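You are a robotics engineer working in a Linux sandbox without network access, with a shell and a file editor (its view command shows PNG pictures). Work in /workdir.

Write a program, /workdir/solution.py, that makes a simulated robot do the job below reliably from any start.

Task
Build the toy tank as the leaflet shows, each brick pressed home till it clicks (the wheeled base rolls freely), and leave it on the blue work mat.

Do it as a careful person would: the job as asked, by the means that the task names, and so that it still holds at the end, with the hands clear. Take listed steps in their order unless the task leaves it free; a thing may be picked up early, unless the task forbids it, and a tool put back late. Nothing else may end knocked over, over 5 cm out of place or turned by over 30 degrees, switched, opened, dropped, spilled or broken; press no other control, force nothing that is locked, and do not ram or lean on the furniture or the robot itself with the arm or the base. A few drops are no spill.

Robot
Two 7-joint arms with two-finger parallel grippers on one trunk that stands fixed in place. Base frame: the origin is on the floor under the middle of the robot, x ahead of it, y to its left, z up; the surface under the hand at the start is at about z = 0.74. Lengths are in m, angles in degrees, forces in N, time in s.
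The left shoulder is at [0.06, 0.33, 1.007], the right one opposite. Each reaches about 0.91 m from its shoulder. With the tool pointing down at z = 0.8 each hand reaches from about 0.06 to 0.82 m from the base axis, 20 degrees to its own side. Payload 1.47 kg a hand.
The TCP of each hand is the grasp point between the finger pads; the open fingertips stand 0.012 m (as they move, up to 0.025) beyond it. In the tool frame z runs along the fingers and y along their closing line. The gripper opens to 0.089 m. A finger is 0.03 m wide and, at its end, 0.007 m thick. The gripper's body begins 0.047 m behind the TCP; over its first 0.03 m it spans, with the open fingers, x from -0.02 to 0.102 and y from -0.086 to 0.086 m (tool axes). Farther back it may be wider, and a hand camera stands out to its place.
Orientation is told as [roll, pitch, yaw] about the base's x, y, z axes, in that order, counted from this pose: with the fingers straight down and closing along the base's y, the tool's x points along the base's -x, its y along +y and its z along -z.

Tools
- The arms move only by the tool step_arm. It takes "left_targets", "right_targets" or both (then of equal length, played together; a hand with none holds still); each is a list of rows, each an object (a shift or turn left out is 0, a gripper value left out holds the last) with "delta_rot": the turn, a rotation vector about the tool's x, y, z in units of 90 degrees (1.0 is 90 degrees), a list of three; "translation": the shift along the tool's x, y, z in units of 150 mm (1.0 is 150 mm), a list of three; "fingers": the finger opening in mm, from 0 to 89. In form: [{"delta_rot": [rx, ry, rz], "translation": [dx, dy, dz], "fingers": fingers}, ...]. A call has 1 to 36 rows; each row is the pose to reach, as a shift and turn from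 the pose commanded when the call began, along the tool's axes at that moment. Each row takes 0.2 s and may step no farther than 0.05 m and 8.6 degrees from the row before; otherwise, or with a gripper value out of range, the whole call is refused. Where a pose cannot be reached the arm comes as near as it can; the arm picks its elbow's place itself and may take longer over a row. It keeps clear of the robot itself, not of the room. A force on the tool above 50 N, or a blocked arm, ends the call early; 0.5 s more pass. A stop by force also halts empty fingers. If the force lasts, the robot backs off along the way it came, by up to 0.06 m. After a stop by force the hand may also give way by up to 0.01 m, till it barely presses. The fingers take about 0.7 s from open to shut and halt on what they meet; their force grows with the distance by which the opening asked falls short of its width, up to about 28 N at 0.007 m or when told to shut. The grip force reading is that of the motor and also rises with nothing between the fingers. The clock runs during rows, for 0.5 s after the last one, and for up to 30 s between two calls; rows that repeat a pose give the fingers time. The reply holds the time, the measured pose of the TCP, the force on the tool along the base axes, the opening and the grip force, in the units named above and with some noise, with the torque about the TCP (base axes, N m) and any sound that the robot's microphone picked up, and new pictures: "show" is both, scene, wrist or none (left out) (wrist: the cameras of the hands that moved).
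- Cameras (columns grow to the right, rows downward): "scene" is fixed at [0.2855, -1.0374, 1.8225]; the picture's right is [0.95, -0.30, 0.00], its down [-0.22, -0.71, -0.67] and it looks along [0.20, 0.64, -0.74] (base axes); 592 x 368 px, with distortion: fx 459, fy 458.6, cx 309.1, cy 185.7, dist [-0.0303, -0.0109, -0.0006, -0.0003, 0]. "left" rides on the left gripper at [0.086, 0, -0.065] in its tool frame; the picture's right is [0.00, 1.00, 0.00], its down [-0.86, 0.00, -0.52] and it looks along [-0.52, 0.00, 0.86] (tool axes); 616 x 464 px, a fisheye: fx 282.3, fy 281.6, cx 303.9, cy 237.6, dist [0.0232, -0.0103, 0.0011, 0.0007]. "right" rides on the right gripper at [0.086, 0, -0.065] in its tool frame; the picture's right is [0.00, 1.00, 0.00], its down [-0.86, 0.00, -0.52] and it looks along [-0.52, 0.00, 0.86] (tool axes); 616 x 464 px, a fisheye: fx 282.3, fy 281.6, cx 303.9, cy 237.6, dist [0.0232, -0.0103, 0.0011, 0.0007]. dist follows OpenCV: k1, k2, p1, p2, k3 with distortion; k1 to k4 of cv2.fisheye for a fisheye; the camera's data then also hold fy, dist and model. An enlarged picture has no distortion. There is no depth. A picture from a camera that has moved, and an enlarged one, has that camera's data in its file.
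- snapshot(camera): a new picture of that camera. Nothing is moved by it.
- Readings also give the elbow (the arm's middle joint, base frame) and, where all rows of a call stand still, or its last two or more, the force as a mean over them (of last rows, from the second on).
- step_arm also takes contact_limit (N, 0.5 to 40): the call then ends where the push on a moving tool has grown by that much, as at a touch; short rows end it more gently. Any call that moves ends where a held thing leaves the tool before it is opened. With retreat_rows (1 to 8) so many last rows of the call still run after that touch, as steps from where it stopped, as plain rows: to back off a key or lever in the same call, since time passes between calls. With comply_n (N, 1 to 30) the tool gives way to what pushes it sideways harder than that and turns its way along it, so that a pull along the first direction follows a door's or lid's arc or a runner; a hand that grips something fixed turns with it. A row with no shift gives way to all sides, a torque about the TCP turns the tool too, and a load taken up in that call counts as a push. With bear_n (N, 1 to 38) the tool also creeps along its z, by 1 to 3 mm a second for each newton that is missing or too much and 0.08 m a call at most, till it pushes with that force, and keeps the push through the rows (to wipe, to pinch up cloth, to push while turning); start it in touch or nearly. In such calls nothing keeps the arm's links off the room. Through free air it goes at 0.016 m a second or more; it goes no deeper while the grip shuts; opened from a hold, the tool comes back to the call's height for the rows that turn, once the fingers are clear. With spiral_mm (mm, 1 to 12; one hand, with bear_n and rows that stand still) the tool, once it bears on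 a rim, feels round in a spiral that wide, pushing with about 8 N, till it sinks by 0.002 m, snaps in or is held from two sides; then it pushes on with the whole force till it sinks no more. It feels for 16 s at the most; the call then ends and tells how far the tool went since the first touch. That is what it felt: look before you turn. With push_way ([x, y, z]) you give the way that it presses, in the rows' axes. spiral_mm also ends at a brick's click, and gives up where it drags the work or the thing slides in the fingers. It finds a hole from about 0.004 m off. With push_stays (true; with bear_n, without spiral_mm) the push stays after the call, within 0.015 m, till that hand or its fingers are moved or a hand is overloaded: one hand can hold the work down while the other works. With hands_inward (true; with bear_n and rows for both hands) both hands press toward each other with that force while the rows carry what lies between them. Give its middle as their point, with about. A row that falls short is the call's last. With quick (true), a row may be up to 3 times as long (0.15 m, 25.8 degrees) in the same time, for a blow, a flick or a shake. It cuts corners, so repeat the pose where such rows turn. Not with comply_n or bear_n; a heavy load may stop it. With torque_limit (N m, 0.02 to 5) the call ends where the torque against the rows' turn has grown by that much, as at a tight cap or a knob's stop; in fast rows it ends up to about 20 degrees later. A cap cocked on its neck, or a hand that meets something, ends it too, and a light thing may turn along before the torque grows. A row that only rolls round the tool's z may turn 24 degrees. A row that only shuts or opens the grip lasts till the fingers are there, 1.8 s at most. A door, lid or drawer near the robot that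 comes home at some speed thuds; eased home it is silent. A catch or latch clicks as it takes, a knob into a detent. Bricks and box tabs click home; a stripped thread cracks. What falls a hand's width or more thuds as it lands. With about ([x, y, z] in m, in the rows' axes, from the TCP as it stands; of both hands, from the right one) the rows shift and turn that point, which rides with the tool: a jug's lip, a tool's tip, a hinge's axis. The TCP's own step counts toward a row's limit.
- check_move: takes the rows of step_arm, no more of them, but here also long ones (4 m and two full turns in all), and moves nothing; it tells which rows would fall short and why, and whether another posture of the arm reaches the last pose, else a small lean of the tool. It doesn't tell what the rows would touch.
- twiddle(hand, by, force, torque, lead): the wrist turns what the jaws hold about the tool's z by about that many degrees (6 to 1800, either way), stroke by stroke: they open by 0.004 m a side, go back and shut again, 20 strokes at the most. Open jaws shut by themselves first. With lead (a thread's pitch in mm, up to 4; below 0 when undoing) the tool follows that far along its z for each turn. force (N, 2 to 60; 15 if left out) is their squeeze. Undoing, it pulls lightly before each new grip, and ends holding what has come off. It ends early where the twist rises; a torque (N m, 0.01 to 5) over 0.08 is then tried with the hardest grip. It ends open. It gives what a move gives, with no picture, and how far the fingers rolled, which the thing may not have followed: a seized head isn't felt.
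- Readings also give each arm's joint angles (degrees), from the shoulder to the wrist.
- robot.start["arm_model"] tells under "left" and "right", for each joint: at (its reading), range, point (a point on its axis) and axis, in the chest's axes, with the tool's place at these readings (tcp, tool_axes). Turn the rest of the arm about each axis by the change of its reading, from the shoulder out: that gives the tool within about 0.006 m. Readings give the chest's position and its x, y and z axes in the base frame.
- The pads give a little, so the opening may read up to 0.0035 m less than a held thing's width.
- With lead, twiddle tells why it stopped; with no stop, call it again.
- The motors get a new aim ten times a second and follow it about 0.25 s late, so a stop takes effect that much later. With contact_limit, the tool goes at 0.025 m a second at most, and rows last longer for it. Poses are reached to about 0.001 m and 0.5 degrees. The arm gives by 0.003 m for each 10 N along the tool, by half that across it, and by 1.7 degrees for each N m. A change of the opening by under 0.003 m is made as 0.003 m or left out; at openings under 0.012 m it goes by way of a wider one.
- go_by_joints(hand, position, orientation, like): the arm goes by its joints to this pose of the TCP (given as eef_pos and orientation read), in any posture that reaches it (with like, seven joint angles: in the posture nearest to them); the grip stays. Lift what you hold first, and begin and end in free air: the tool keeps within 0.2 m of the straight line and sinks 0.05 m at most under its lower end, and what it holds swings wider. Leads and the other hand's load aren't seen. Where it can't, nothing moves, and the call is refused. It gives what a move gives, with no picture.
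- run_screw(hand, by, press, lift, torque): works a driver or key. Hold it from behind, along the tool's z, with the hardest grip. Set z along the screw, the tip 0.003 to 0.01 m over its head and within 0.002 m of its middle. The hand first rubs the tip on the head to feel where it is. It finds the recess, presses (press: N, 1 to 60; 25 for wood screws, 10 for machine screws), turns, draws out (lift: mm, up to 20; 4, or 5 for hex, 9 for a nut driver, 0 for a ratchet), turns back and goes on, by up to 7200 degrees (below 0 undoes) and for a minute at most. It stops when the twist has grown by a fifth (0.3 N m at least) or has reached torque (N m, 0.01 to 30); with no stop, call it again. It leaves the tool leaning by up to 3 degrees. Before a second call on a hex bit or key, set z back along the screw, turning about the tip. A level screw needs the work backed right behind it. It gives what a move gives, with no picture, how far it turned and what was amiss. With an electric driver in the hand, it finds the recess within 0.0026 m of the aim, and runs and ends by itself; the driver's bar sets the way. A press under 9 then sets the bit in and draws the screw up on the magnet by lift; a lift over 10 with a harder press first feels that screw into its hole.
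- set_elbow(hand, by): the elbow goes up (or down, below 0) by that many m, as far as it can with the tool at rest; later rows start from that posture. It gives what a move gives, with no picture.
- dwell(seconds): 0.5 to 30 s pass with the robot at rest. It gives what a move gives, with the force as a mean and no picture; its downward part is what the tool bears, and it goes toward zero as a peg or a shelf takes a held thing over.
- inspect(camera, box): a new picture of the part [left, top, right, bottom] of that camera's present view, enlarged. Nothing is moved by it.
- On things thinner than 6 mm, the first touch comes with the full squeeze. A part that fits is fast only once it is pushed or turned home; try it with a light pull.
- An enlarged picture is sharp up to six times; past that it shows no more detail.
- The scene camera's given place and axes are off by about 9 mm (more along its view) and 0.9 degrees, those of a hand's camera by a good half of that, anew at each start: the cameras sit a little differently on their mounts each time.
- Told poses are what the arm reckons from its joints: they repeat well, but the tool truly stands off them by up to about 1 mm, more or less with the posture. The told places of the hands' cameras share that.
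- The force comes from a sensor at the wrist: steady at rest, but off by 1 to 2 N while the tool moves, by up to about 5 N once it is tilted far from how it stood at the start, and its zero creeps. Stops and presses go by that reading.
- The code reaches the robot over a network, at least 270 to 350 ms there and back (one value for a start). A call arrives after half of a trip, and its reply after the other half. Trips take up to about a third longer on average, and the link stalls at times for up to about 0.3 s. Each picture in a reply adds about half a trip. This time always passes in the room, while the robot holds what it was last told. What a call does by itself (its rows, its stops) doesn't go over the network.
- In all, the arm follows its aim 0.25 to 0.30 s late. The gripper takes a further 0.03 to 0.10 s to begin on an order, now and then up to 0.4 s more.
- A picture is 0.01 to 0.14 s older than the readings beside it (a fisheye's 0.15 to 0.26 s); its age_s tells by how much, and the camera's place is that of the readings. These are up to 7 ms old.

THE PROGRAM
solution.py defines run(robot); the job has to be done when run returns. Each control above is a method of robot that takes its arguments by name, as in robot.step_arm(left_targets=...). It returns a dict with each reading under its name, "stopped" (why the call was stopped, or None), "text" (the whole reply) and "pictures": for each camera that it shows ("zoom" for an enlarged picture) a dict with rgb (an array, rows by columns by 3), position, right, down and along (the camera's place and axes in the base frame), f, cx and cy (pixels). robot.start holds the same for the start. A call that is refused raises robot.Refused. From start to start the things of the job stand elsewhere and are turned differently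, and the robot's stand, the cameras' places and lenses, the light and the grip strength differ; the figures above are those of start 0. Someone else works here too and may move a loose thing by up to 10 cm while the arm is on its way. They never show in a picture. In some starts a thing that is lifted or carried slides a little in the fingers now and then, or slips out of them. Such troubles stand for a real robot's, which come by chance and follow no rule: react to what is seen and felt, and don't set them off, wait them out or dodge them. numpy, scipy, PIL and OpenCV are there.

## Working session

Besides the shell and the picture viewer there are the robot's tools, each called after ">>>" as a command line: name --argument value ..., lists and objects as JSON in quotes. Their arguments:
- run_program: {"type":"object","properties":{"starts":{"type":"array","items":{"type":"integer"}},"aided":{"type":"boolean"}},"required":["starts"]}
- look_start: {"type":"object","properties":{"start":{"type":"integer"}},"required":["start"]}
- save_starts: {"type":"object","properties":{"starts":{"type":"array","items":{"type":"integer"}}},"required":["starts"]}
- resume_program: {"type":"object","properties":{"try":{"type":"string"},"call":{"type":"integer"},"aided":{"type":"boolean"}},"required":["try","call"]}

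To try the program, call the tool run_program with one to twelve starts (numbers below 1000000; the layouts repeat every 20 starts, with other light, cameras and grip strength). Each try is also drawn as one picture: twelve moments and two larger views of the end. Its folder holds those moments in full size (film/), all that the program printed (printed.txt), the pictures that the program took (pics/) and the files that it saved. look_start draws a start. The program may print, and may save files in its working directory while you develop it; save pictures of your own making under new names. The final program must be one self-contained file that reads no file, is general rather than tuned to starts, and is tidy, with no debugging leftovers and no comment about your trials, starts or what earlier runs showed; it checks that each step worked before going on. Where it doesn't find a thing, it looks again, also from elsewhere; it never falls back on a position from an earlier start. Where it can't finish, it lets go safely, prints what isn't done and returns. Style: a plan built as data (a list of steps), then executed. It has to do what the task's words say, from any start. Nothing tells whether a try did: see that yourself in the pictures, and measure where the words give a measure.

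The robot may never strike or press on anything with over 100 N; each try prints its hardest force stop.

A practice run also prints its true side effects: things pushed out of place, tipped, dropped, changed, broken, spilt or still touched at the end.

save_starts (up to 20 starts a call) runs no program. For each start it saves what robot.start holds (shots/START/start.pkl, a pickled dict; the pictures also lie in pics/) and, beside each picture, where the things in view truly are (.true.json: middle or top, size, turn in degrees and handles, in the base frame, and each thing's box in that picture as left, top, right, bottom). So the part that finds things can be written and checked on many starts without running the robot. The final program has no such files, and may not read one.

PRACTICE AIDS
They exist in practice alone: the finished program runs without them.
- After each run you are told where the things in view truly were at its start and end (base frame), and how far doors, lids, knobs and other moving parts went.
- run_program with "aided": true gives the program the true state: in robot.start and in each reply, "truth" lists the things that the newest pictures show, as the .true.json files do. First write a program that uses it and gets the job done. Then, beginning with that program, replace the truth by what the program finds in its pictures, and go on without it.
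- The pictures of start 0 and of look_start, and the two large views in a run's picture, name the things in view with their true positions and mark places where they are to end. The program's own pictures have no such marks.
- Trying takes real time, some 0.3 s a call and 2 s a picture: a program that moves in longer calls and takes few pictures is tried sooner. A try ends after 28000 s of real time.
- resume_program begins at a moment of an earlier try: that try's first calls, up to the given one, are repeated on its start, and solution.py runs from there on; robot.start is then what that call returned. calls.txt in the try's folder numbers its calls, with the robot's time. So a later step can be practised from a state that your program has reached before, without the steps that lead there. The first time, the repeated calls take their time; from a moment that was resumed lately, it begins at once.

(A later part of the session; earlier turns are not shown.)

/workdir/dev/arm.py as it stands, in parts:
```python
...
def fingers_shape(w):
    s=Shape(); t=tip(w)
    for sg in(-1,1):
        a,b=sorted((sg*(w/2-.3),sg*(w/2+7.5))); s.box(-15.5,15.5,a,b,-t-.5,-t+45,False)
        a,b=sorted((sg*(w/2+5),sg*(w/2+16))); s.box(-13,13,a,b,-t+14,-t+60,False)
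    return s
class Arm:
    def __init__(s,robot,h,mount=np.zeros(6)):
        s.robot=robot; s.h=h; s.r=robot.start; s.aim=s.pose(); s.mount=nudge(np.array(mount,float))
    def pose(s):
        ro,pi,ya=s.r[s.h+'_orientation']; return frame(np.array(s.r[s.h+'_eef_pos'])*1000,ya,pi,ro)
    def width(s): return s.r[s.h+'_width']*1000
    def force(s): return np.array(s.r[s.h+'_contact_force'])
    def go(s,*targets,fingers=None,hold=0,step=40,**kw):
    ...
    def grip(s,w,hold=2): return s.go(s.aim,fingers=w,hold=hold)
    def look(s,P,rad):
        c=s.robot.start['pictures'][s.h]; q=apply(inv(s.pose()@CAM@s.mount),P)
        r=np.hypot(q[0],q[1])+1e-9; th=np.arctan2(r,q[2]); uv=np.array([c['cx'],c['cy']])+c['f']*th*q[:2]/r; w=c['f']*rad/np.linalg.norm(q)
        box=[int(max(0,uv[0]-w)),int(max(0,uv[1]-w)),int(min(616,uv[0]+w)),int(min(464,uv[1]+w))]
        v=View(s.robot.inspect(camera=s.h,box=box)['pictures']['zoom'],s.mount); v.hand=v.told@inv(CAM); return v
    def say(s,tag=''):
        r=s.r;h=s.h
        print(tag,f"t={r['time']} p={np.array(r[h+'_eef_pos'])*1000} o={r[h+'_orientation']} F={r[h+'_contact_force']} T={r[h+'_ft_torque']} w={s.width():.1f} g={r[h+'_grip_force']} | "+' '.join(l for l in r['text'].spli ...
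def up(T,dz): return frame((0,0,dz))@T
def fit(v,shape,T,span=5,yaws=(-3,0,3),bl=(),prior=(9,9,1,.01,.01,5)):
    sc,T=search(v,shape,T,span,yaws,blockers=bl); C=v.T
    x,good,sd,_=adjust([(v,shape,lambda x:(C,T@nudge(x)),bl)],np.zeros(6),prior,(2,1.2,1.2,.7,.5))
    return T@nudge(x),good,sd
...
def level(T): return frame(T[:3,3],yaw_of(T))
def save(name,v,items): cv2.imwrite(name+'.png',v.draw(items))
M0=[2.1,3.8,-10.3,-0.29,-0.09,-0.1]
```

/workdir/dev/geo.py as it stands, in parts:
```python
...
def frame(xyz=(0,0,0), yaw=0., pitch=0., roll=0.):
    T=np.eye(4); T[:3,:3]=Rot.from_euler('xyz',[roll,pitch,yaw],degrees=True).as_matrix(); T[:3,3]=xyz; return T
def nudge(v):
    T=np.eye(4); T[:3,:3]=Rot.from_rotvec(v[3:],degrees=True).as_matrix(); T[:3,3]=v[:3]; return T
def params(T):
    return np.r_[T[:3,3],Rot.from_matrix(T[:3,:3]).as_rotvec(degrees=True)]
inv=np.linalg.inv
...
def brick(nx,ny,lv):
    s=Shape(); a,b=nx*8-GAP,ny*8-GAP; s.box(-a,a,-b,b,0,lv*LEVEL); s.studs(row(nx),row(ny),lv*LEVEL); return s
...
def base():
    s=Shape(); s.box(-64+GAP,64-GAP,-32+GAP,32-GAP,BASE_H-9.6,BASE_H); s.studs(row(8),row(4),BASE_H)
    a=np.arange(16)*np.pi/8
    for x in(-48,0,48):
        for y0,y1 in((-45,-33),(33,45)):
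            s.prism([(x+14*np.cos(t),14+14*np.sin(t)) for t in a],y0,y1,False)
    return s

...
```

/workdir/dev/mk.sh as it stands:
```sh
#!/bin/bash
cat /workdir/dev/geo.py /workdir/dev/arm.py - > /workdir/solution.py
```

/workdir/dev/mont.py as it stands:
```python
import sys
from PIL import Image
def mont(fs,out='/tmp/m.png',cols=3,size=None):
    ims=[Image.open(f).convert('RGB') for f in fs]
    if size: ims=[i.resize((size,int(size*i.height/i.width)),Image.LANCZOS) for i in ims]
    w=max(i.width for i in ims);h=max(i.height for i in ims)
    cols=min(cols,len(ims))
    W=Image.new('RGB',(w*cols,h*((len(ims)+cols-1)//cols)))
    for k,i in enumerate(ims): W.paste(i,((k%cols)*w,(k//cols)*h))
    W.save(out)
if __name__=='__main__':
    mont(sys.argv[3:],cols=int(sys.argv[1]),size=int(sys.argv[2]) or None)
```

>>> run_program --starts '[0]'

```text
start 0: the program ran to its end; ended at 50 s after 34 calls; force stops 0; side effects: none; picture: runs/009_start0/film.png
truly, at the start (base frame, m): blue work mat top [0.55, -0.05, 0.742], turned -90.0 degrees; dark grey wheeled base middle [0.597, -0.353, 0.758], turned -108.0 degrees; black two-by-six building plate middle [0.627, 0.261, 0.745], turned -118.0 degrees; black two-by-six building plate middle [0.474, 0.16, 0.745], turned -174.0 degrees; black two-by-six building plate middle [0.407, -0.54, 0.745], turned -137.0 degrees; green two-by-six brick middle [0.494, 0.366, 0.752], turned 10.0 degrees; green two-by-six brick middle [0.46, 0.25, 0.752], turned -108.0 degrees; yellow round brick middle [0.404, 0.291, 0.752], turned 81.0 degrees; yellow round brick middle [0.372, -0.111, 0.752], turned 147.0 degrees; green two-by-four sloped brick middle [0.758, 0.2, 0.752], turned 133.0 degrees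; beige two-by-four building plate middle [0.468, -0.423, 0.745], turned 150.0 degrees; grey round brick middle [0.586, 0.146, 0.752], turned -159.0 degrees; light green two-by-four sloped brick middle [0.365, 0.051, 0.752], turned -152.0 degrees; light green two-by-four brick middle [0.499, 0.54, 0.752], turned -86.0 degrees; brown round brick middle [0.567, -0.241, 0.752], turned 120.0 degrees; dark grey one-by-eight brick middle [0.383, -0.33, 0.752], turned 70.0 degrees
truly, at the end (base frame, m): blue work mat top [0.55, -0.05, 0.742], turned -90.0 degrees; dark grey wheeled base middle [0.597, -0.354, 0.758], turned -108.0 degrees; black two-by-six building plate middle [0.627, 0.261, 0.745], turned -118.0 degrees; black two-by-six building plate middle [0.474, 0.16, 0.745], turned -174.0 degrees; black two-by-six building plate middle [0.6, -0.354, 0.781], turned 162.0 degrees; green two-by-six brick middle [0.494, 0.366, 0.752], turned 10.0 degrees; green two-by-six brick middle [0.46, 0.25, 0.752], turned -108.0 degrees; yellow round brick middle [0.404, 0.291, 0.752], turned 81.0 degrees; yellow round brick middle [0.372, -0.111, 0.752], turned 147.0 degrees; green two-by-four sloped brick middle [0.758, 0.2, 0.752], turned 133.0 degrees; beige two-by-four building plate middle [0.468, -0.423, 0.745], turned 150.0 degrees; grey round brick middle [0.586, 0.146, 0.752], turned -159.0 degrees; light green two-by-four sloped brick middle [0.365, 0.051, 0.752], turned -152.0 degrees; light green two-by-four brick middle [0.499, 0.54, 0.752], turned -86.0 degrees; brown round brick middle [0.567, -0.241, 0.752], turned 120.0 degrees; dark grey one-by-eight brick middle [0.383, -0.33, 0.752], turned 70.0 degrees
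0.   -0.27]  t=23.5 p=[ 599.5 -352.9  804.3] o=[0.2, 0.1, 161.6] F=[0.2, -0.3, 0.7] T=[0.01, -0.04, 0.01] w=31.6 g=27.6 | 
3.5 [-0.14 -0.48  3.96  0.24  0.   -0.27]  t=24.9 p=[ 599.5 -352.8  804.3] o=[0.2, 0.1, 161.6] F=[-0.8, -0.2, 2.6] T=[0.02, -0.05, 0.01] w=31.6 g=27.6 | 
3 [-0.14 -0.48  3.96  0.24  0.   -0.27]  t=26.3 p=[ 599.5 -352.8  804.3] o=[0.2, 0.1, 161.6] F=[-1.0, 0.1, 2.4] T=[-0.03, -0.09, 0.0] w=31.6 g=28.2 | 
2.5 [-0.3  -0.58  3.86  0.34  0.   -0.27]  t=27.7 p=[ 599.7 -352.7  804.2] o=[0.3, 0.1, 161.6] F=[-1.0, 0.2, 4.3] T=[-0.04, 0.0, -0.01] w=31.6 g=28.0 | 
2 [-0.3  -0.58  3.86  0.34  0.   -0.27]  t=29.1 p=[ 599.7 -352.7  804.2] o=[0.3, 0.1, 161.6] F=[-1.2, 0.4, 4.2] T=[-0.05, 0.01, -0.01] w=31.6 g=27.7 | 
1.5 [-0.68 -0.39  3.86  0.34  0.   -0.27]  t=30.6 p=[ 600.  -353.   804.2] o=[0.3, 0.1, 161.6] F=[-2.0, 0.5, 5.9] T=[-0.05, 0.01, -0.02] w=31.6 g=27.6 | 
1 [-0.9  -0.36  3.86  0.34  0.   -0.27]  t=32.0 p=[ 600.2 -353.1  804.2] o=[0.3, 0.1, 161.6] F=[-1.7, 0.2, 5.8] T=[-0.02, 0.08, 0.0] w=31.6 g=28.6 | 
0.5 [-1.28 -0.79  3.86  0.34  0.   -0.27]  t=33.4 p=[ 600.7 -352.8  804.2] o=[0.3, 0.1, 161.6] F=[-2.6, 0.7, 7.7] T=[-0.07, 0.08, -0.03] w=31.6 g=28.0 | 
0 [-1.5  -0.76  3.86  0.34  0.   -0.27]  t=34.8 p=[ 600.9 -352.9  804.2] o=[0.3, 0.1, 161.6] F=[-1.1, 0.3, 6.5] T=[-0.07, -0.03, -0.03] w=31.6 g=27.9 | 
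-0.5 [-1.57 -0.89  3.86  0.34  0.   -0.37]  t=36.2 p=[ 601.  -352.8  804.2] o=[0.3, 0.1, 161.5] F=[-2.4, 0.8, 9.8] T=[-0.07, 0.25, 0.0] w=31.6 g=28.5 | 
-1 [-1.66 -0.92  3.86  0.34  0.   -0.27]  t=37.6 p=[ 601.1 -352.8  804.2] o=[0.3, 0.1, 161.6] F=[0.0, 0.1, 7.3] T=[-0.07, 0.09, -0.02] w=31.6 g=27.6 | 
-2 [-1.76 -0.63  3.86  0.34  0.   -0.27]  t=39.0 p=[ 601.1 -353.1  804.2] o=[0.3, 0.1, 161.6] F=[-1.4, 0.5, 9.1] T=[-0.11, 0.03, -0.05] w=31.6 g=28.3 | 
-3 [-1.99 -1.55  3.86  0.34  0.   -0.37]  t=40.5 p=[ 601.6 -352.3  804.2] o=[0.3, 0.1, 161.5] F=[-2.2, 0.9, 11.1] T=[-0.15, 0.09, -0.05] w=31.6 g=28.0 | 
-4 [-2.14 -1.38  3.86  0.34  0.   -0.27]  t=41.9 p=[ 601.7 -352.5  804.2] o=[0.3, 0.1, 161.6] F=[-2.5, 0.7, 13.5] T=[-0.07, 0.35, -0.01] w=31.6 g=27.7 | 
-5 [-2.11 -1.43  3.86  0.44 -0.   -0.27]  t=43.3 p=[ 601.7 -352.4  804.2] o=[0.4, 0.1, 161.6] F=[-4.1, 1.1, 15.8] T=[-0.15, 0.15, -0.02] w=31.6 g=27.9 | 
-6 [-2.21 -1.78  3.86  0.44 -0.   -0.37]  t=44.7 p=[ 601.9 -352.1  804.2] o=[0.4, 0.1, 161.5] F=[-2.6, 0.7, 15.8] T=[-0.06, 0.43, -0.03] w=31.6 g=27.9 | 
[ -1.19   2.33  35.58  -0.04  -0.48 -90.34] 0.7989228993973497 0.8506363640920633
```

```bash
cd /workdir; cat runs/009_start0/printed.txt | head -10; python3 dev/mont.py 2 0 runs/009_start0/a[1-4].png
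```

```text
plate [ 407.04 -538.46  740.28   -0.     -0.   -136.99] 0.7990197308503016 [0.13 0.05 0.3  0.01 0.01 0.1 ]
touch t=8.4 p=[ 406.4 -539.   762.9] o=[0.0, 0.1, -136.9] F=[-0.2, 0.2, 0.9] T=[0.01, 0.01, 0.01] w=48.4 g=0.4 | stopped in row 1 (right hand): the force on the tool changed by as much as was asked; the commanded pose now lies on the row's line, as far along as the tool got
grip t=11.4 p=[ 406.8 -538.   768. ] o=[0.1, 0.2, -136.9] F=[0.3, 0.3, 0.1] T=[-0.05, 0.04, 0.01] w=31.6 g=28.1 | 
hover t=15.8 p=[ 597.8 -351.5  814. ] o=[0.2, 0.4, 162.6] F=[-0.1, 0.2, 0.0] T=[-0.02, -0.01, 0.01] w=31.6 g=27.5 | 
held [  1.81   0.02 -28.12   0.04  -0.1    0.38] [  0.24   0.46 -28.1   -0.1   -0.2   -0.09] 0.8224871616593361 [0.4  0.13 0.43 0.71 0.37 0.15]
base [ 597.51 -352.77  740.22   -0.     -0.   -107.75] 0.8851711999782373 [0.07 0.11 0.15 0.01 0.01 0.09]
8 [-0.06 -0.26  7.46  0.24 -0.1  -0.27]  t=17.8 p=[ 599.4 -353.   807.8] o=[0.2, 0.0, 161.6] F=[0.0, -0.2, 0.0] T=[0.05, 0.01, 0.01] w=31.6 g=28.1 | 
6 [ 0.1  -0.42  5.46  0.24 -0.1  -0.27]  t=19.2 p=[ 599.3 -352.8  805.8] o=[0.2, 0.0, 161.6] F=[-0.2, -0.1, -0.1] T=[0.02, -0.03, 0.01] w=31.6 g=27.9 | 
5 [ 0.16 -0.61  4.46  0.24 -0.1  -0.27]  t=20.6 p=[ 599.3 -352.6  804.8] o=[0.2, 0.0, 161.6] F=[-0.4, 0.0, -0.1] T=[0.0, -0.06, 0.0] w=31.6 g=28.4 | 
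4.5 [ 0.16 -0.61  4.46  0.24 -0.1  -0.27]  t=22.1 p=[ 599.3 -352.6  804.8] o=[0.2, 0.0, 161.6] F=[-0.2, 0.0, -0.2] T=[0.01, -0.03, 0.01] w=31.6 g=27.6 | 
```

View /tmp/m.png

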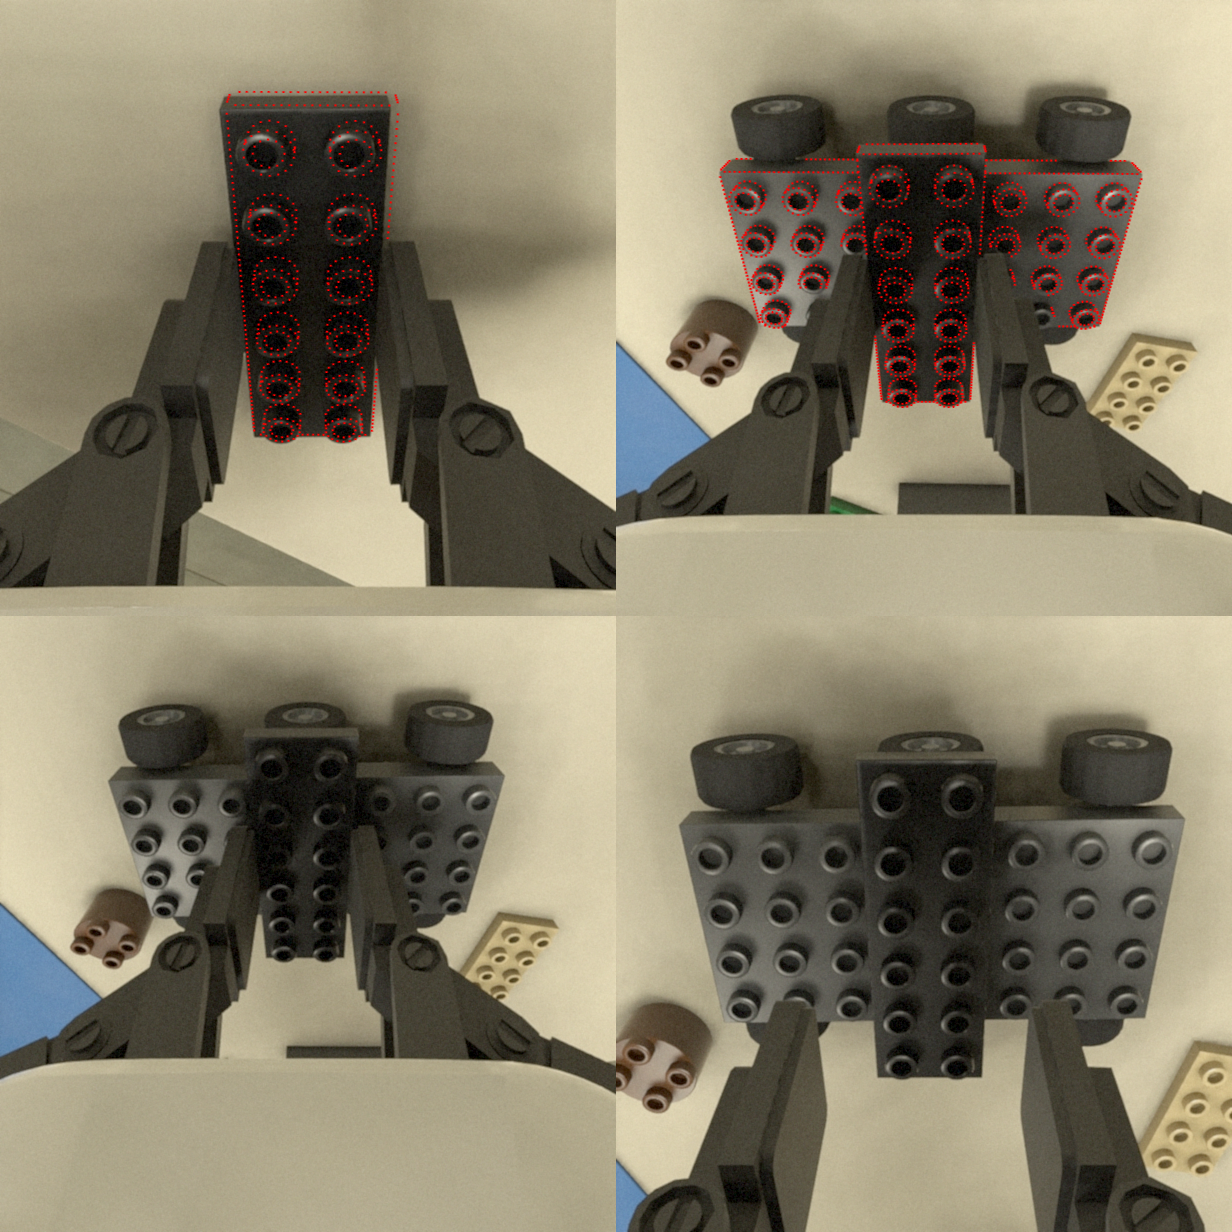

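```bash
cd /workdir; head -14 runs/009_start0/calls.txt; python3 - <<'EOF'
s=open('dev/arm.py').read()
s=s.replace("s.mount=nudge(np.array(mount,float))","s.mount=nudge(np.array(mount,float))\n        s.lens=robot.start.get('pictures',{}).get(h) or robot.snapshot(camera=h)['pictures'][h]")
s=s.replace("c=s.robot.start['pictures'][s.h]; q","c=s.lens; q")
open('dev/arm.py','w').write(s)
EOF
dev/mk.sh <<'EOF'
def run(robot):
    a=Arm(robot,'right',M0); PL=brick(6,2,1); B=base()
    TB=frame((597.5,-352.77,740.2),-107.75); Hp=nudge(np.array([1.81,0.02,-28.12,0.04,-0.1,0.38]))
    goal=TB@frame((0,0,32),-90)
    def rep(t): print(t,params(inv(goal)@a.pose()@Hp),end=' '); a.say()
    a.go(up(goal,6)@inv(Hp),hold=2); rep('hover')
    a.go(up(goal,4.5)@inv(Hp),hold=2); rep('hover')
    a.go(a.aim,hold=9,bear_n=25); rep('bear25'); print(a.r['text'][-400:])
    a.go(a.aim,hold=9,bear_n=20,spiral_mm=3); rep('spiral'); print(a.r['text'][-400:])
    v=a.look(goal[:3,3]+[0,0,10],75); save('a3',v,[])
    a.grip(40); a.go(up(a.aim,50),hold=1)
    v=a.look(goal[:3,3],75); T,g,sd=fit(v,PL,goal,3,(0,),prior=(9,9,3,2,2,2)); TB2,g2,sd=fit(v,B,TB,3,(0,),[(T,PL)],prior=(9,9,3,2,2,2)); print(params(inv(TB2)@T),g,g2); save('a4',v,[])
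EOF
```

```text
1 4.9 s step_arm
2 5.2 s inspect
3 6.9 s step_arm
4 8.4 s step_arm
5 9.6 s step_arm
6 11.4 s step_arm
7 11.7 s inspect
8 15.8 s step_arm
9 16.1 s inspect
10 17.8 s step_arm
11 19.2 s step_arm
12 20.6 s step_arm
13 22.1 s step_arm
14 23.5 s step_arm
```

>>> resume_program --try "runs/009_start0" --call 10

```text
start 0: the program ran to its end; ended at 45 s after 9 calls; force stops 0; side effects: none; picture: runs/010_start0/film.png
truly, at the start (base frame, m): blue work mat top [0.55, -0.05, 0.742], turned -90.0 degrees; dark grey wheeled base middle [0.597, -0.353, 0.758], turned -108.0 degrees; black two-by-six building plate middle [0.627, 0.261, 0.745], turned -118.0 degrees; black two-by-six building plate middle [0.474, 0.16, 0.745], turned -174.0 degrees; black two-by-six building plate middle [0.407, -0.54, 0.745], turned -137.0 degrees; green two-by-six brick middle [0.494, 0.366, 0.752], turned 10.0 degrees; green two-by-six brick middle [0.46, 0.25, 0.752], turned -108.0 degrees; yellow round brick middle [0.404, 0.291, 0.752], turned 81.0 degrees; yellow round brick middle [0.372, -0.111, 0.752], turned 147.0 degrees; green two-by-four sloped brick middle [0.758, 0.2, 0.752], turned 133.0 degrees; beige two-by-four building plate middle [0.468, -0.423, 0.745], turned 150.0 degrees; grey round brick middle [0.586, 0.146, 0.752], turned -159.0 degrees; light green two-by-four sloped brick middle [0.365, 0.051, 0.752], turned -152.0 degrees; light green two-by-four brick middle [0.499, 0.54, 0.752], turned -86.0 degrees; brown round brick middle [0.567, -0.241, 0.752], turned 120.0 degrees; dark grey one-by-eight brick middle [0.383, -0.33, 0.752], turned 70.0 degrees
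truly, at the end (base frame, m): blue work mat top [0.55, -0.05, 0.742], turned -90.0 degrees; dark grey wheeled base middle [0.598, -0.35, 0.758], turned -108.0 degrees; black two-by-six building plate middle [0.627, 0.261, 0.745], turned -118.0 degrees; black two-by-six building plate middle [0.474, 0.16, 0.745], turned -174.0 degrees; black two-by-six building plate middle [0.605, -0.352, 0.781], turned 162.0 degrees; green two-by-six brick middle [0.494, 0.366, 0.752], turned 10.0 degrees; green two-by-six brick middle [0.46, 0.25, 0.752], turned -108.0 degrees; yellow round brick middle [0.404, 0.291, 0.752], turned 81.0 degrees; yellow round brick middle [0.372, -0.111, 0.752], turned 147.0 degrees; green two-by-four sloped brick middle [0.758, 0.2, 0.752], turned 133.0 degrees; beige two-by-four building plate middle [0.468, -0.423, 0.745], turned 150.0 degrees; grey round brick middle [0.586, 0.146, 0.752], turned -159.0 degrees; light green two-by-four sloped brick middle [0.365, 0.051, 0.752], turned -152.0 degrees; light green two-by-four brick middle [0.499, 0.54, 0.752], turned -86.0 degrees; brown round brick middle [0.567, -0.241, 0.752], turned 120.0 degrees; dark grey one-by-eight brick middle [0.383, -0.33, 0.752], turned 70.0 degrees
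hover [-0.35  0.05  6.28 -0.26 -0.1   0.23]  t=19.7 p=[ 599.5 -353.6  806.6] o=[-0.3, 0.0, 162.1] F=[-0.2, -0.2, 0.1] T=[0.04, -0.03, 0.01] w=31.6 g=27.9 | 
hover [-0.41 -0.08  4.48 -0.26 -0.1   0.23]  t=21.1 p=[ 599.6 -353.5  804.8] o=[-0.3, 0.0, 162.1] F=[-0.3, 0.2, -0.2] T=[-0.01, -0.05, 0.01] w=31.6 g=28.0 | 
bear25 [-3.01 -3.13  3.47 -0.36  0.1   0.23]  t=23.9 p=[ 602.9 -351.4  803.8] o=[-0.4, 0.2, 162.1] F=[-7.7, 3.0, 24.7] T=[-0.09, 0.43, -0.02] w=31.6 g=27.7 | 
t_mean force: [-6.84, 2.33, 21.07]
right_ft_torque: [-0.09, 0.43, -0.02]
right_width: 0.0316
right_grip_force: 27.7
right_joint angles: [0.8, 26.2, -3.4, 110.8, 2.7, 42.9, 13.6]
right_elbow: [0.2359, -0.3311, 1.2469]
right joints allow a turn about the tool's z of: [200.0, -230.0]
chest position: [-0.0006, 0.0004, 1.007]
chest axes: [[1.0, 0.0, 0.0007], [0.0, 1.0, -0.0004], [-0.0007, 0.0004, 1.0]]
spiral [-5.99 -2.19  3.37 -0.36  0.2  -0.17]  t=40.9 p=[ 605.4 -353.2  803.7] o=[-0.4, 0.3, 161.7] F=[-1.7, 0.2, 7.5] T=[0.16, 0.15, 0.04] w=31.6 g=27.6 | the right tool went since the first touch: [0.0024, -0.0016, 0.0]
15, 0.04]
right_width: 0.0316
right_grip_force: 27.6
right_joint angles: [0.7, 26.4, -3.5, 110.4, 2.8, 42.9, 13.9]
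right_elbow: [0.237, -0.331, 1.246]
right joints allow a turn about the tool's z of: [200.0, -230.0]
the right tool went since the first touch: [0.0024, -0.0016, 0.0]
chest position: [-0.0002, 0.0002, 1.007]
chest axes: [[1.0, 0.0, 0.0002], [0.0, 1.0, -0.0001], [-0.0002, 0.0001, 1.0]]
[ -0.26   5.05  34.17  -0.62  -0.41 -90.46] 0.7068968444661926 0.8389275523499958
```

```bash
cd /workdir; dev/mk.sh <<'EOF'
def run(robot):
    a=Arm(robot,'right',M0); PL=brick(6,2,1); B=base()
    TB=frame((597.5,-352.77,740.2),-107.75); Hp=nudge(np.array([1.81,0.02,-28.12,0.04,-0.1,0.38]))
    goal=TB@frame((0,0,32),-90)
    def rep(t): print(t,params(inv(goal)@a.pose()@Hp),a.force(),a.r['text'].count('click'))
    n=0
    for dx in (0,.5,-.5,1,-1,1.5,-1.5):
        a.go(up(goal,7)@inv(Hp),hold=2)
        v=a.look(goal[:3,3]+[0,0,10],70); F=(v.hand,fingers_shape(a.width()))
        Th,g,sd=fit(v,PL,v.hand@Hp,2,(0,),[F],(9,9,.3,2,2,2)); Hp=inv(v.hand)@Th
        TB,g,sd=fit(v,B,TB,3,(0,),[F,(Th,PL)],(9,9,.3,.01,.01,3)); print('held',params(Hp),'base',params(TB),g)
        goal=level(TB)@frame((0,0,32),-90)
        for dy in (0,.5,-.5,1,-1):
            g=goal@frame((dx,dy,0))
            a.go(up(g,6)@inv(Hp),hold=1)
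            a.go(up(g,2)@inv(Hp),hold=2); rep((dx,dy))
            if params(inv(goal)@a.pose()@Hp)[2]<3.2: return
            a.go(up(g,6)@inv(Hp))
EOF
```

```text
(no output)
```

>>> resume_program --try "runs/009_start0" --call 10

```text
start 0: the program ran to its end; ended at 51 s after 28 calls; force stops 0; side effects: show tank is still touched; picture: runs/011_start0/film.png
truly, at the start (base frame, m): blue work mat top [0.55, -0.05, 0.742], turned -90.0 degrees; dark grey wheeled base middle [0.597, -0.353, 0.758], turned -108.0 degrees; black two-by-six building plate middle [0.627, 0.261, 0.745], turned -118.0 degrees; black two-by-six building plate middle [0.474, 0.16, 0.745], turned -174.0 degrees; black two-by-six building plate middle [0.407, -0.54, 0.745], turned -137.0 degrees; green two-by-six brick middle [0.494, 0.366, 0.752], turned 10.0 degrees; green two-by-six brick middle [0.46, 0.25, 0.752], turned -108.0 degrees; yellow round brick middle [0.404, 0.291, 0.752], turned 81.0 degrees; yellow round brick middle [0.372, -0.111, 0.752], turned 147.0 degrees; green two-by-four sloped brick middle [0.758, 0.2, 0.752], turned 133.0 degrees; beige two-by-four building plate middle [0.468, -0.423, 0.745], turned 150.0 degrees; grey round brick middle [0.586, 0.146, 0.752], turned -159.0 degrees; light green two-by-four sloped brick middle [0.365, 0.051, 0.752], turned -152.0 degrees; light green two-by-four brick middle [0.499, 0.54, 0.752], turned -86.0 degrees; brown round brick middle [0.567, -0.241, 0.752], turned 120.0 degrees; dark grey one-by-eight brick middle [0.383, -0.33, 0.752], turned 70.0 degrees
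truly, at the end (base frame, m): blue work mat top [0.55, -0.05, 0.742], turned -90.0 degrees; dark grey wheeled base middle [0.599, -0.351, 0.758], turned -108.0 degrees; black two-by-six building plate middle [0.627, 0.261, 0.745], turned -118.0 degrees; black two-by-six building plate middle [0.474, 0.16, 0.745], turned -174.0 degrees; black two-by-six building plate middle [0.599, -0.351, 0.781], turned 162.0 degrees; green two-by-six brick middle [0.494, 0.366, 0.752], turned 10.0 degrees; green two-by-six brick middle [0.46, 0.25, 0.752], turned -108.0 degrees; yellow round brick middle [0.404, 0.291, 0.752], turned 81.0 degrees; yellow round brick middle [0.372, -0.111, 0.752], turned 147.0 degrees; green two-by-four sloped brick middle [0.758, 0.2, 0.752], turned 133.0 degrees; beige two-by-four building plate middle [0.468, -0.423, 0.745], turned 150.0 degrees; grey round brick middle [0.586, 0.146, 0.752], turned -159.0 degrees; light green two-by-four sloped brick middle [0.365, 0.051, 0.752], turned -152.0 degrees; light green two-by-four brick middle [0.499, 0.54, 0.752], turned -86.0 degrees; brown round brick middle [0.567, -0.241, 0.752], turned 120.0 degrees; dark grey one-by-eight brick middle [0.383, -0.33, 0.752], turned 70.0 degrees
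held [  1.78   0.01 -28.12   0.23  -0.07   0.43] base [ 597.48 -352.76  740.15   -0.     -0.   -107.76] 0.8872772193944931
(0, 0) [-1.05 -0.36  4.13 -0.07  0.03  0.29] [-0.8  0.   3.1] 0
(0, 0.5) [-0.95  0.3   3.83 -0.07  0.03  0.29] [-0.1 -0.1  2.9] 0
(0, -0.5) [-1.1  -1.03  4.23 -0.07 -0.07  0.29] [-1.   0.   3.1] 0
(0, 1) [-0.48  0.64  3.93 -0.07 -0.07  0.29] [-0.9  0.2  3.2] 0
(0, -1) [-1.43 -1.65  4.13 -0.07 -0.07  0.29] [-0.5  0.5  3.7] 0
held [  1.76  -0.02 -28.12   0.26   0.02   0.36] base [ 597.89 -351.97  740.15   -0.     -0.   -107.73] 0.8842611394372368
(0.5, 0) [-1.08 -0.25  3.94 -0.14  0.02  0.2 ] [-1.   0.3  3.1] 0
(0.5, 0.5) [ 0.07  0.48  3.54 -0.04  0.02  0.2 ] [-0.9  0.6  3.1] 0
(0.5, -0.5) [-0.07 -0.72  3.04 -0.04  0.02  0.2 ] [-1.2  0.5  2.4] 0
```

```bash
cd /workdir; dev/mk.sh <<'EOF'
def run(robot):
    a=Arm(robot,'right',M0); PL=brick(6,2,1); B=base()
    TB=frame((597.89,-351.97,740.15),-107.73); Hp=nudge(np.array([1.76,-0.02,-28.12,0.26,0.02,0.36]))
    goal=TB@frame((0,0,32),-90)
    def rep(t): print(t,params(inv(goal)@a.pose()@Hp),a.force(),[l for l in a.r['text'].split('\n') if 'click' in l or 'sound' in l],[k for k in a.r if 'sound' in k])
    for k in range(16):
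        a.go(up(a.aim,-1),hold=1); rep(k)
    v=a.look(goal[:3,3]+[0,0,10],60); save('a3',v,[])
    a.go(up(a.aim,13)); a.grip(40); a.go(up(a.aim,50),hold=1)
    v=a.look(goal[:3,3],75); T,g,sd=fit(v,PL,goal,3,(0,),prior=(9,9,3,2,2,2)); TB2,g2,sd=fit(v,B,TB,3,(0,),[(T,PL)],prior=(9,9,3,2,2,2)); print(params(inv(TB2)@T),g,g2); save('a4',v,[])
    a.go(up(goal,40),fingers=0,hold=4)
    for k in range(16):
        a.go(up(goal,24.1+6.4+4.25+3-1.5*k),hold=1); print(k,params(inv(goal)@a.pose())-[0,0,34.75,0,0,0],a.force(),[l for l in a.r['text'].split('\n') if 'click' in l or 'sound' in l])
    a.go(up(goal,80),hold=1); a.grip(60)
    v=a.look(goal[:3,3],75); T,g,sd=fit(v,PL,goal,3,(0,),prior=(9,9,3,2,2,2)); TB2,g2,sd=fit(v,B,TB,3,(0,),[(T,PL)],prior=(9,9,3,2,2,2)); print(params(inv(TB2)@T),g,g2); save('a5',v,[])
EOF
```

```text
(no output)
```

>>> resume_program --try "runs/011_start0" --call 38

```text
start 0: the program ran to its end; ended at 101 s after 42 calls; force stops 0; side effects: none; picture: runs/012_start0/film.png
truly, at the start (base frame, m): blue work mat top [0.55, -0.05, 0.742], turned -90.0 degrees; dark grey wheeled base middle [0.597, -0.353, 0.758], turned -108.0 degrees; black two-by-six building plate middle [0.627, 0.261, 0.745], turned -118.0 degrees; black two-by-six building plate middle [0.474, 0.16, 0.745], turned -174.0 degrees; black two-by-six building plate middle [0.407, -0.54, 0.745], turned -137.0 degrees; green two-by-six brick middle [0.494, 0.366, 0.752], turned 10.0 degrees; green two-by-six brick middle [0.46, 0.25, 0.752], turned -108.0 degrees; yellow round brick middle [0.404, 0.291, 0.752], turned 81.0 degrees; yellow round brick middle [0.372, -0.111, 0.752], turned 147.0 degrees; green two-by-four sloped brick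 middle [0.758, 0.2, 0.752], turned 133.0 degrees; beige two-by-four building plate middle [0.468, -0.423, 0.745], turned 150.0 degrees; grey round brick middle [0.586, 0.146, 0.752], turned -159.0 degrees; light green two-by-four sloped brick middle [0.365, 0.051, 0.752], turned -152.0 degrees; light green two-by-four brick middle [0.499, 0.54, 0.752], turned -86.0 degrees; brown round brick middle [0.567, -0.241, 0.752], turned 120.0 degrees; dark grey one-by-eight brick middle [0.383, -0.33, 0.752], turned 70.0 degrees
truly, at the end (base frame, m): blue work mat top [0.55, -0.05, 0.742], turned -90.0 degrees; dark grey wheeled base middle [0.599, -0.352, 0.758], turned -108.0 degrees; black two-by-six building plate middle [0.627, 0.261, 0.745], turned -118.0 degrees; black two-by-six building plate middle [0.474, 0.16, 0.745], turned -174.0 degrees; black two-by-six building plate middle [0.599, -0.352, 0.777], turned 162.0 degrees; green two-by-six brick middle [0.494, 0.366, 0.752], turned 10.0 degrees; green two-by-six brick middle [0.46, 0.25, 0.752], turned -108.0 degrees; yellow round brick middle [0.404, 0.291, 0.752], turned 81.0 degrees; yellow round brick middle [0.372, -0.111, 0.752], turned 147.0 degrees; green two-by-four sloped brick middle [0.758, 0.2, 0.752], turned 133.0 degrees; beige two-by-four building plate middle [0.468, -0.423, 0.745], turned 150.0 degrees; grey round brick middle [0.586, 0.146, 0.752], turned -159.0 degrees; light green two-by-four sloped brick middle [0.365, 0.051, 0.752], turned -152.0 degrees; light green two-by-four brick middle [0.499, 0.54, 0.752], turned -86.0 degrees; brown round brick middle [0.567, -0.241, 0.752], turned 120.0 degrees; dark grey one-by-eight brick middle [0.383, -0.33, 0.752], turned 70.0 degrees
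0 [-0.15 -0.66  3.13 -0.04 -0.08  0.19] [-1.9  0.2  4.2] [] []
1 [-0.2  -1.29  3.13 -0.04  0.02  0.19] [-3.   0.6  5.8] [] []
2 [-0.24 -1.06  3.13 -0.14 -0.08  0.19] [-3.6  1.3  7.6] [] []
3 [-0.27 -1.78  3.03 -0.14  0.02  0.19] [-4.5  1.3  9.5] [] []
4 [-0.32 -1.81  2.93 -0.14 -0.08  0.19] [-5.1  1.8 11.1] [] []
5 [-0.28 -2.1   3.13 -0.14  0.02  0.19] [-6.   2.  12.6] [] []
6 [-0.19 -1.88  3.03 -0.14 -0.08  0.19] [-6.7  2.1 14.2] [] []
7 [-0.29 -2.28  3.03 -0.24 -0.08  0.19] [-7.5  2.7 16.4] [] []
8 [-0.29 -2.27  2.93 -0.24 -0.08  0.29] [-8.6  2.7 18. ] [] []
9 [-0.39 -2.62  2.83 -0.24 -0.08  0.29] [-9.4  3.1 19.8] [] []
10 [-0.33 -3.13  2.43 -0.24 -0.08  0.29] [-10.3   3.1  21.6] [] []
11 [-0.33 -3.13  2.33 -0.24 -0.08  0.29] [-10.2   3.1  21.6] [] []
12 [-0.65 -2.97  0.53  0.06 -0.08  0.29] [-10.1   3.1  21.3] [] []
13 [-0.66 -2.7   0.53  0.16  0.02  0.29] [-7.8  2.8 19.9] [] []
14 [-0.73 -2.78  0.53  0.26  0.02  0.29] [-10.1   3.3  23.7] [] []
15 [-0.73 -3.1   0.43  0.26  0.02  0.29] [-9.6  3.3 23.9] [] []
[  0.02  -0.06  32.45  -0.03  -0.42 -89.89] 0.7874046620518627 0.8521689886195243
0 [ 0.2  -0.01  1.8  -0.   -0.2  -0.17] [-0.1  0.3  0.2] []
1 [ 0.11 -0.04  0.7  -0.1  -0.2  -0.17] [-0.8  0.6  1.7] []
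2 [ 0.07 -0.26  0.6  -0.1  -0.1  -0.17] [-2.   0.8  4. ] []
3 [-0.16 -0.86  0.7  -0.1  -0.1  -0.17] [-2.5  1.   5.9] []
4 [-0.16 -0.86  0.7  -0.1  -0.1  -0.17] [-4.4  1.5  9.4] []
5 [-0.22 -0.98  0.7  -0.1  -0.1  -0.17] [-5.4  1.7 11.3] []
6 [-0.04 -1.87  0.4  -0.2  -0.1  -0.17] [-6.7  2.4 14.9] []
7 [-0.04 -1.87  0.4  -0.2  -0.1  -0.07] [-7.6  2.8 16.6] []
8 [-0.14 -1.9   0.3  -0.2  -0.1  -0.07] [-8.4  3.1 18. ] []
9 [-0.49 -2.44 -0.1  -0.3  -0.1  -0.07] [-9.   3.3 21.1] []
10 [-0.47 -3.16 -0.2  -0.3   0.1   0.03] [-9.3  3.3 22.1] []
11 [-0.5  -3.07 -0.3  -0.3   0.1   0.03] [-10.    3.6  24. ] []
12 [-0.53 -3.29 -0.5  -0.2   0.1   0.03] [-11.6   4.   27.4] ['heard: click']
13 [-0.6  -3.73 -0.5  -0.3   0.1   0.03] [-12.5   4.2  29.6] []
14 [-0.7  -3.76 -0.5  -0.3   0.1   0.03] [-14.    4.9  33.1] []
15 [-0.8  -4.11 -0.2  -0.3   0.1   0.03] [-15.    5.1  34.7] []
[ -0.    -0.01  31.74  -0.1   -0.22 -89.91] 0.7942671901952456 0.8842188258506933
```

```bash
cd /workdir
dev/mk.sh <<'EOF'
def run(robot):
    a=Arm(robot,'right',M0); PL=brick(6,2,1); B=base()
    TB=frame((597.5,-352.77,740.2),-107.75); Hp=nudge(np.array([1.81,0.02,-28.12,0.04,-0.1,0.38]))
    goal=TB@frame((0,0,32),-90)
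    def off(): return params(inv(goal)@a.pose()@Hp)
    rs=np.random.RandomState(1)
    for k in range(30):
        dy=np.linspace(-1.5,1.5,15)[k%15]; dx=0.3
        g=goal@frame((dx,dy,0))
        a.go(up(g,8)@inv(Hp),up(g,5.3)@inv(Hp),hold=2)
        v=a.look(goal[:3,3]+[0,0,10],70); F=(v.hand,fingers_shape(a.width()))
        Th,g1,sd=fit(v,PL,v.hand@Hp,2,(0,),[F],(9,9,.05,1,1,2)); Hp=inv(v.hand)@Th
        TB[2,3]=740.15
        TB,g2,sd=fit(v,B,TB,3,(0,),[F,(Th,PL)],(9,9,.05,.01,.01,3))
        goal=level(TB)@frame((0,0,32),-90); o0=off()
        a.go(up(a.aim,-3.5),hold=2); o1=off(); f1=a.force()
        c=a.aim
        a.go(*[c@frame((d,0,0)) for d in (.5,1,1.5,1,.5,0,-.5,-1,-1.5,-1,-.5,0,.5)],hold=2); o2=off(); f2=a.force()
        print(k,o0[[0,1,2,5]],o1[:3],f1[2],o2[:3],f2[2],params(Hp)[:3])
        a.go(up(a.aim,6))
EOF
```

```text
(no output)
```

>>> resume_program --try "runs/009_start0" --call 10

```text
start 0: the program ran to its end; ended at 279 s after 151 calls; force stops 0; side effects: show tank is still touched; picture: runs/013_start0/film.png
truly, at the start (base frame, m): blue work mat top [0.55, -0.05, 0.742], turned -90.0 degrees; dark grey wheeled base middle [0.597, -0.353, 0.758], turned -108.0 degrees; black two-by-six building plate middle [0.627, 0.261, 0.745], turned -118.0 degrees; black two-by-six building plate middle [0.474, 0.16, 0.745], turned -174.0 degrees; black two-by-six building plate middle [0.407, -0.54, 0.745], turned -137.0 degrees; green two-by-six brick middle [0.494, 0.366, 0.752], turned 10.0 degrees; green two-by-six brick middle [0.46, 0.25, 0.752], turned -108.0 degrees; yellow round brick middle [0.404, 0.291, 0.752], turned 81.0 degrees; yellow round brick middle [0.372, -0.111, 0.752], turned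 147.0 degrees; green two-by-four sloped brick middle [0.758, 0.2, 0.752], turned 133.0 degrees; beige two-by-four building plate middle [0.468, -0.423, 0.745], turned 150.0 degrees; grey round brick middle [0.586, 0.146, 0.752], turned -159.0 degrees; light green two-by-four sloped brick middle [0.365, 0.051, 0.752], turned -152.0 degrees; light green two-by-four brick middle [0.499, 0.54, 0.752], turned -86.0 degrees; brown round brick middle [0.567, -0.241, 0.752], turned 120.0 degrees; dark grey one-by-eight brick middle [0.383, -0.33, 0.752], turned 70.0 degrees
truly, at the end (base frame, m): blue work mat top [0.55, -0.05, 0.742], turned -90.0 degrees; dark grey wheeled base middle [0.59, -0.309, 0.763], turned -107.0 degrees; black two-by-six building plate middle [0.627, 0.261, 0.745], turned -118.0 degrees; black two-by-six building plate middle [0.474, 0.16, 0.745], turned -174.0 degrees; black two-by-six building plate middle [0.59, -0.309, 0.785], turned 163.0 degrees; green two-by-six brick middle [0.494, 0.366, 0.752], turned 10.0 degrees; green two-by-six brick middle [0.46, 0.25, 0.752], turned -108.0 degrees; yellow round brick middle [0.404, 0.291, 0.752], turned 81.0 degrees; yellow round brick middle [0.372, -0.111, 0.752], turned 147.0 degrees; green two-by-four sloped brick middle [0.758, 0.2, 0.752], turned 133.0 degrees; beige two-by-four building plate middle [0.468, -0.423, 0.745], turned 150.0 degrees; grey round brick middle [0.586, 0.146, 0.752], turned -159.0 degrees; light green two-by-four sloped brick middle [0.365, 0.051, 0.752], turned -152.0 degrees; light green two-by-four brick middle [0.499, 0.54, 0.752], turned -86.0 degrees; brown round brick middle [0.567, -0.219, 0.752], turned 121.0 degrees; dark grey one-by-eight brick middle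 [0.383, -0.33, 0.752], turned 70.0 degrees
2]
5 [-0.49 -0.08  5.73  0.13] [-0.75 -0.27  3.93] 3.2 [-0.82 -0.18  3.93] 2.8 [  1.8    0.01 -28.12]
6 [-0.53 -0.01  5.54  0.06] [-0.95 -0.35  4.24] 2.6 [-1.03 -0.26  4.23] 2.8 [  1.79   0.03 -28.12]
7 [-0.25 -0.18  5.44  0.1 ] [-0.7  -0.75  3.94] 3.8 [-1.01 -0.74  3.94] 2.9 [  1.77  -0.02 -28.12]
8 [-0.29  0.27  5.74  0.2 ] [-0.77 -0.2   4.04] 3.2 [-0.73 -0.48  4.04] 3.2 [  1.77   0.01 -28.12]
9 [-0.39  0.75  5.44  0.09] [-0.06  0.53  3.24] 2.7 [0.1  1.   3.14] 2.6 [  1.79   0.   -28.12]
10 [-1.3   2.19  6.13 -0.04] [-1.43  1.94  3.03] 1.8 [-1.24  2.5   3.13] 2.4 [  1.81   0.03 -28.12]
11 [-1.41  2.31  6.13 -0.06] [-1.63  2.02  3.03] 1.9 [-1.25  2.46  3.03] 3.3 [  1.82   0.01 -28.12]
12 [-0.78  1.8   5.13 -0.18] [-0.81  1.58  3.03] 1.2 [-0.31  1.32  2.93] 3.2 [  1.81   0.05 -28.12]
13 [-0.87  1.92  5.23 -0.05] [-1.14  1.43  2.93] 1.7 [-0.88  1.61  2.93] 3.0 [  1.79   0.01 -28.12]
14 [-0.82  2.    5.33 -0.09] [-0.65  1.96  2.83] 1.4 [-0.05  1.5   2.73] 1.8 [  1.76   0.06 -28.12]
15 [-0.78 -0.39  5.23 -0.  ] [-1.22 -0.82  2.63] 2.7 [-0.47 -1.22  2.83] 2.2 [  1.79   0.05 -28.12]
16 [-0.96 -0.74  5.14  0.02] [-1.18 -0.7   2.64] 1.3 [-1.19 -0.16  2.63] 2.4 [  1.77   0.01 -28.12]
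17 [-1.17  1.59  5.43 -0.02] [-1.33  1.75  2.63] 1.0 [-0.71  1.1   2.83] 2.3 [  1.78   0.01 -28.12]
18 [-1.7  -0.87  4.94  0.03] [-1.16 -0.91  2.54] 1.1 [-0.97 -0.85  2.54] 3.5 [  1.78   0.02 -28.12]
19 [-1.02 -0.33  5.13  0.07] [-0.88 -0.62  2.64] 1.0 [ 0.17 -0.61  2.74] 3.0 [  1.78  -0.   -28.12]
20 [-1.09  2.17  5.13 -0.13] [-1.36  1.89  2.63] 0.7 [-1.15  2.05  2.63] 1.6 [  1.78   0.   -28.12]
21 [-1.32  1.83  5.23  0.01] [-1.06  2.01  2.63] 0.2 [-0.99  2.14  2.63] 2.7 [  1.78  -0.05 -28.12]
22 [-1.32  1.94  5.03 -0.06] [-1.32  1.94  2.63] 0.5 [-1.65  1.86  2.73] 1.7 [  1.68  -0.01 -28.12]
23 [ 0.15  0.87  6.23 -0.39] [0.2  0.87 2.84] -0.9 [0.18 0.78 2.93] -1.3 [  1.79   0.01 -28.12]
24 [-1.96  2.07  6.43  0.03] [-1.81  1.91  3.03] -0.9 [-1.62  2.16  2.74] -1.3 [  1.8   -0.03 -28.12]
25 [-1.52  1.91  6.33 -0.02] [-1.58  2.1   2.93] -0.8 [-0.63  2.07  3.13] -1.4 [  1.78   0.03 -28.12]
26 [-1.75  2.62  6.63 -0.04] [-1.82  2.5   2.73] -1.2 [-1.39  2.61  2.54] 0.0 [  1.7   -0.   -28.12]
27 [-1.57  2.24  5.43 -0.02] [-1.78  2.06  2.63] 1.2 [-1.11  2.26  2.63] -0.6 [  1.72  -0.02 -28.12]
28 [-1.26  2.24  5.63 -0.08] [-1.38  2.31  2.63] -0.4 [-0.93  2.55  2.63] -0.6 [  1.74   0.02 -28.12]
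29 [-1.18  2.35  5.33 -0.06] [-1.32  2.61  2.73] 0.5 [-0.47  2.23  2.53] -0.1 [  1.7   -0.01 -28.12]
```

```bash
cd /workdir; head -14 runs/013_start0/printed.txt
```

```text
0 [-0.48 -1.68  5.14  0.18] [-0.88 -1.89  4.04] 2.8 [-0.69 -1.83  4.04] 2.6 [  1.82   0.01 -28.12]
1 [-0.06 -1.26  5.44  0.3 ] [-0.76 -1.69  4.14] 3.1 [-0.65 -1.53  4.13] 3.0 [  1.79  -0.05 -28.12]
2 [-0.01 -1.4   5.34  0.19] [-0.58 -1.58  4.04] 3.1 [-1.14 -0.81  4.14] 3.1 [  1.79  -0.01 -28.12]
3 [-0.33 -1.05  5.73  0.17] [-0.94 -1.45  4.03] 4.8 [-1.38 -1.7   4.23] 3.2 [  1.79   0.01 -28.12]
4 [-0.54 -0.17  5.54  0.11] [-0.89 -0.39  4.14] 2.7 [-0.96 -0.51  4.14] 2.8 [  1.82   0.01 -28.12]
5 [-0.49 -0.08  5.73  0.13] [-0.75 -0.27  3.93] 3.2 [-0.82 -0.18  3.93] 2.8 [  1.8    0.01 -28.12]
6 [-0.53 -0.01  5.54  0.06] [-0.95 -0.35  4.24] 2.6 [-1.03 -0.26  4.23] 2.8 [  1.79   0.03 -28.12]
7 [-0.25 -0.18  5.44  0.1 ] [-0.7  -0.75  3.94] 3.8 [-1.01 -0.74  3.94] 2.9 [  1.77  -0.02 -28.12]
8 [-0.29  0.27  5.74  0.2 ] [-0.77 -0.2   4.04] 3.2 [-0.73 -0.48  4.04] 3.2 [  1.77   0.01 -28.12]
9 [-0.39  0.75  5.44  0.09] [-0.06  0.53  3.24] 2.7 [0.1  1.   3.14] 2.6 [  1.79   0.   -28.12]
10 [-1.3   2.19  6.13 -0.04] [-1.43  1.94  3.03] 1.8 [-1.24  2.5   3.13] 2.4 [  1.81   0.03 -28.12]
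11 [-1.41  2.31  6.13 -0.06] [-1.63  2.02  3.03] 1.9 [-1.25  2.46  3.03] 3.3 [  1.82   0.01 -28.12]
12 [-0.78  1.8   5.13 -0.18] [-0.81  1.58  3.03] 1.2 [-0.31  1.32  2.93] 3.2 [  1.81   0.05 -28.12]
13 [-0.87  1.92  5.23 -0.05] [-1.14  1.43  2.93] 1.7 [-0.88  1.61  2.93] 3.0 [  1.79   0.01 -28.12]
```

```bash
cd /workdir; dev/mk.sh <<'EOF'
def run(robot):
    a=Arm(robot,'right',M0); PL=brick(6,2,1); B=base()
    TB=frame((597.5,-352.77,740.2),-107.75); Hp=nudge(np.array([1.81,0.02,-28.12,0.04,-0.1,0.38]))
    goal=TB@frame((0,0,32),-90)
    def off(): return params(inv(goal)@a.pose()@Hp)
    def see():
        nonlocal TB,goal
        v=a.look(goal[:3,3]+[0,0,10],70); F=(v.hand,fingers_shape(a.width())); Th=v.hand@Hp
        TB[2,3]=740.15
        TB,g2,sd=fit(v,B,TB,3,(0,),[F,(Th,PL)],(9,9,.05,.01,.01,3))
        old=goal; goal=level(TB)@frame((0,0,32),-90); print('  base moved',params(inv(old)@goal)[[0,1,5]])
    for dy in (-1.2,-0.8,-0.5,-0.2,0.1):
        see()
        g=goal@frame((-0.5,dy,0))
        a.go(up(g,8)@inv(Hp),up(g,5.3)@inv(Hp),hold=2)
        a.go(up(a.aim,-3.5),hold=2); s=''
        for i in range(9):
            o=off(); s+=' (%.2f %.2f %.2f |%.1f %.1f)'%(*o[:3],(goal[:3,:3].T@a.force())[0],a.force()[2])
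            if o[2]<3.3: print(dy,s); return
            a.go(a.aim@frame((.45,0,0)),hold=1)
        print(dy,s)
        a.go(up(a.aim,6),hold=1)
EOF
```

```text
(no output)
```

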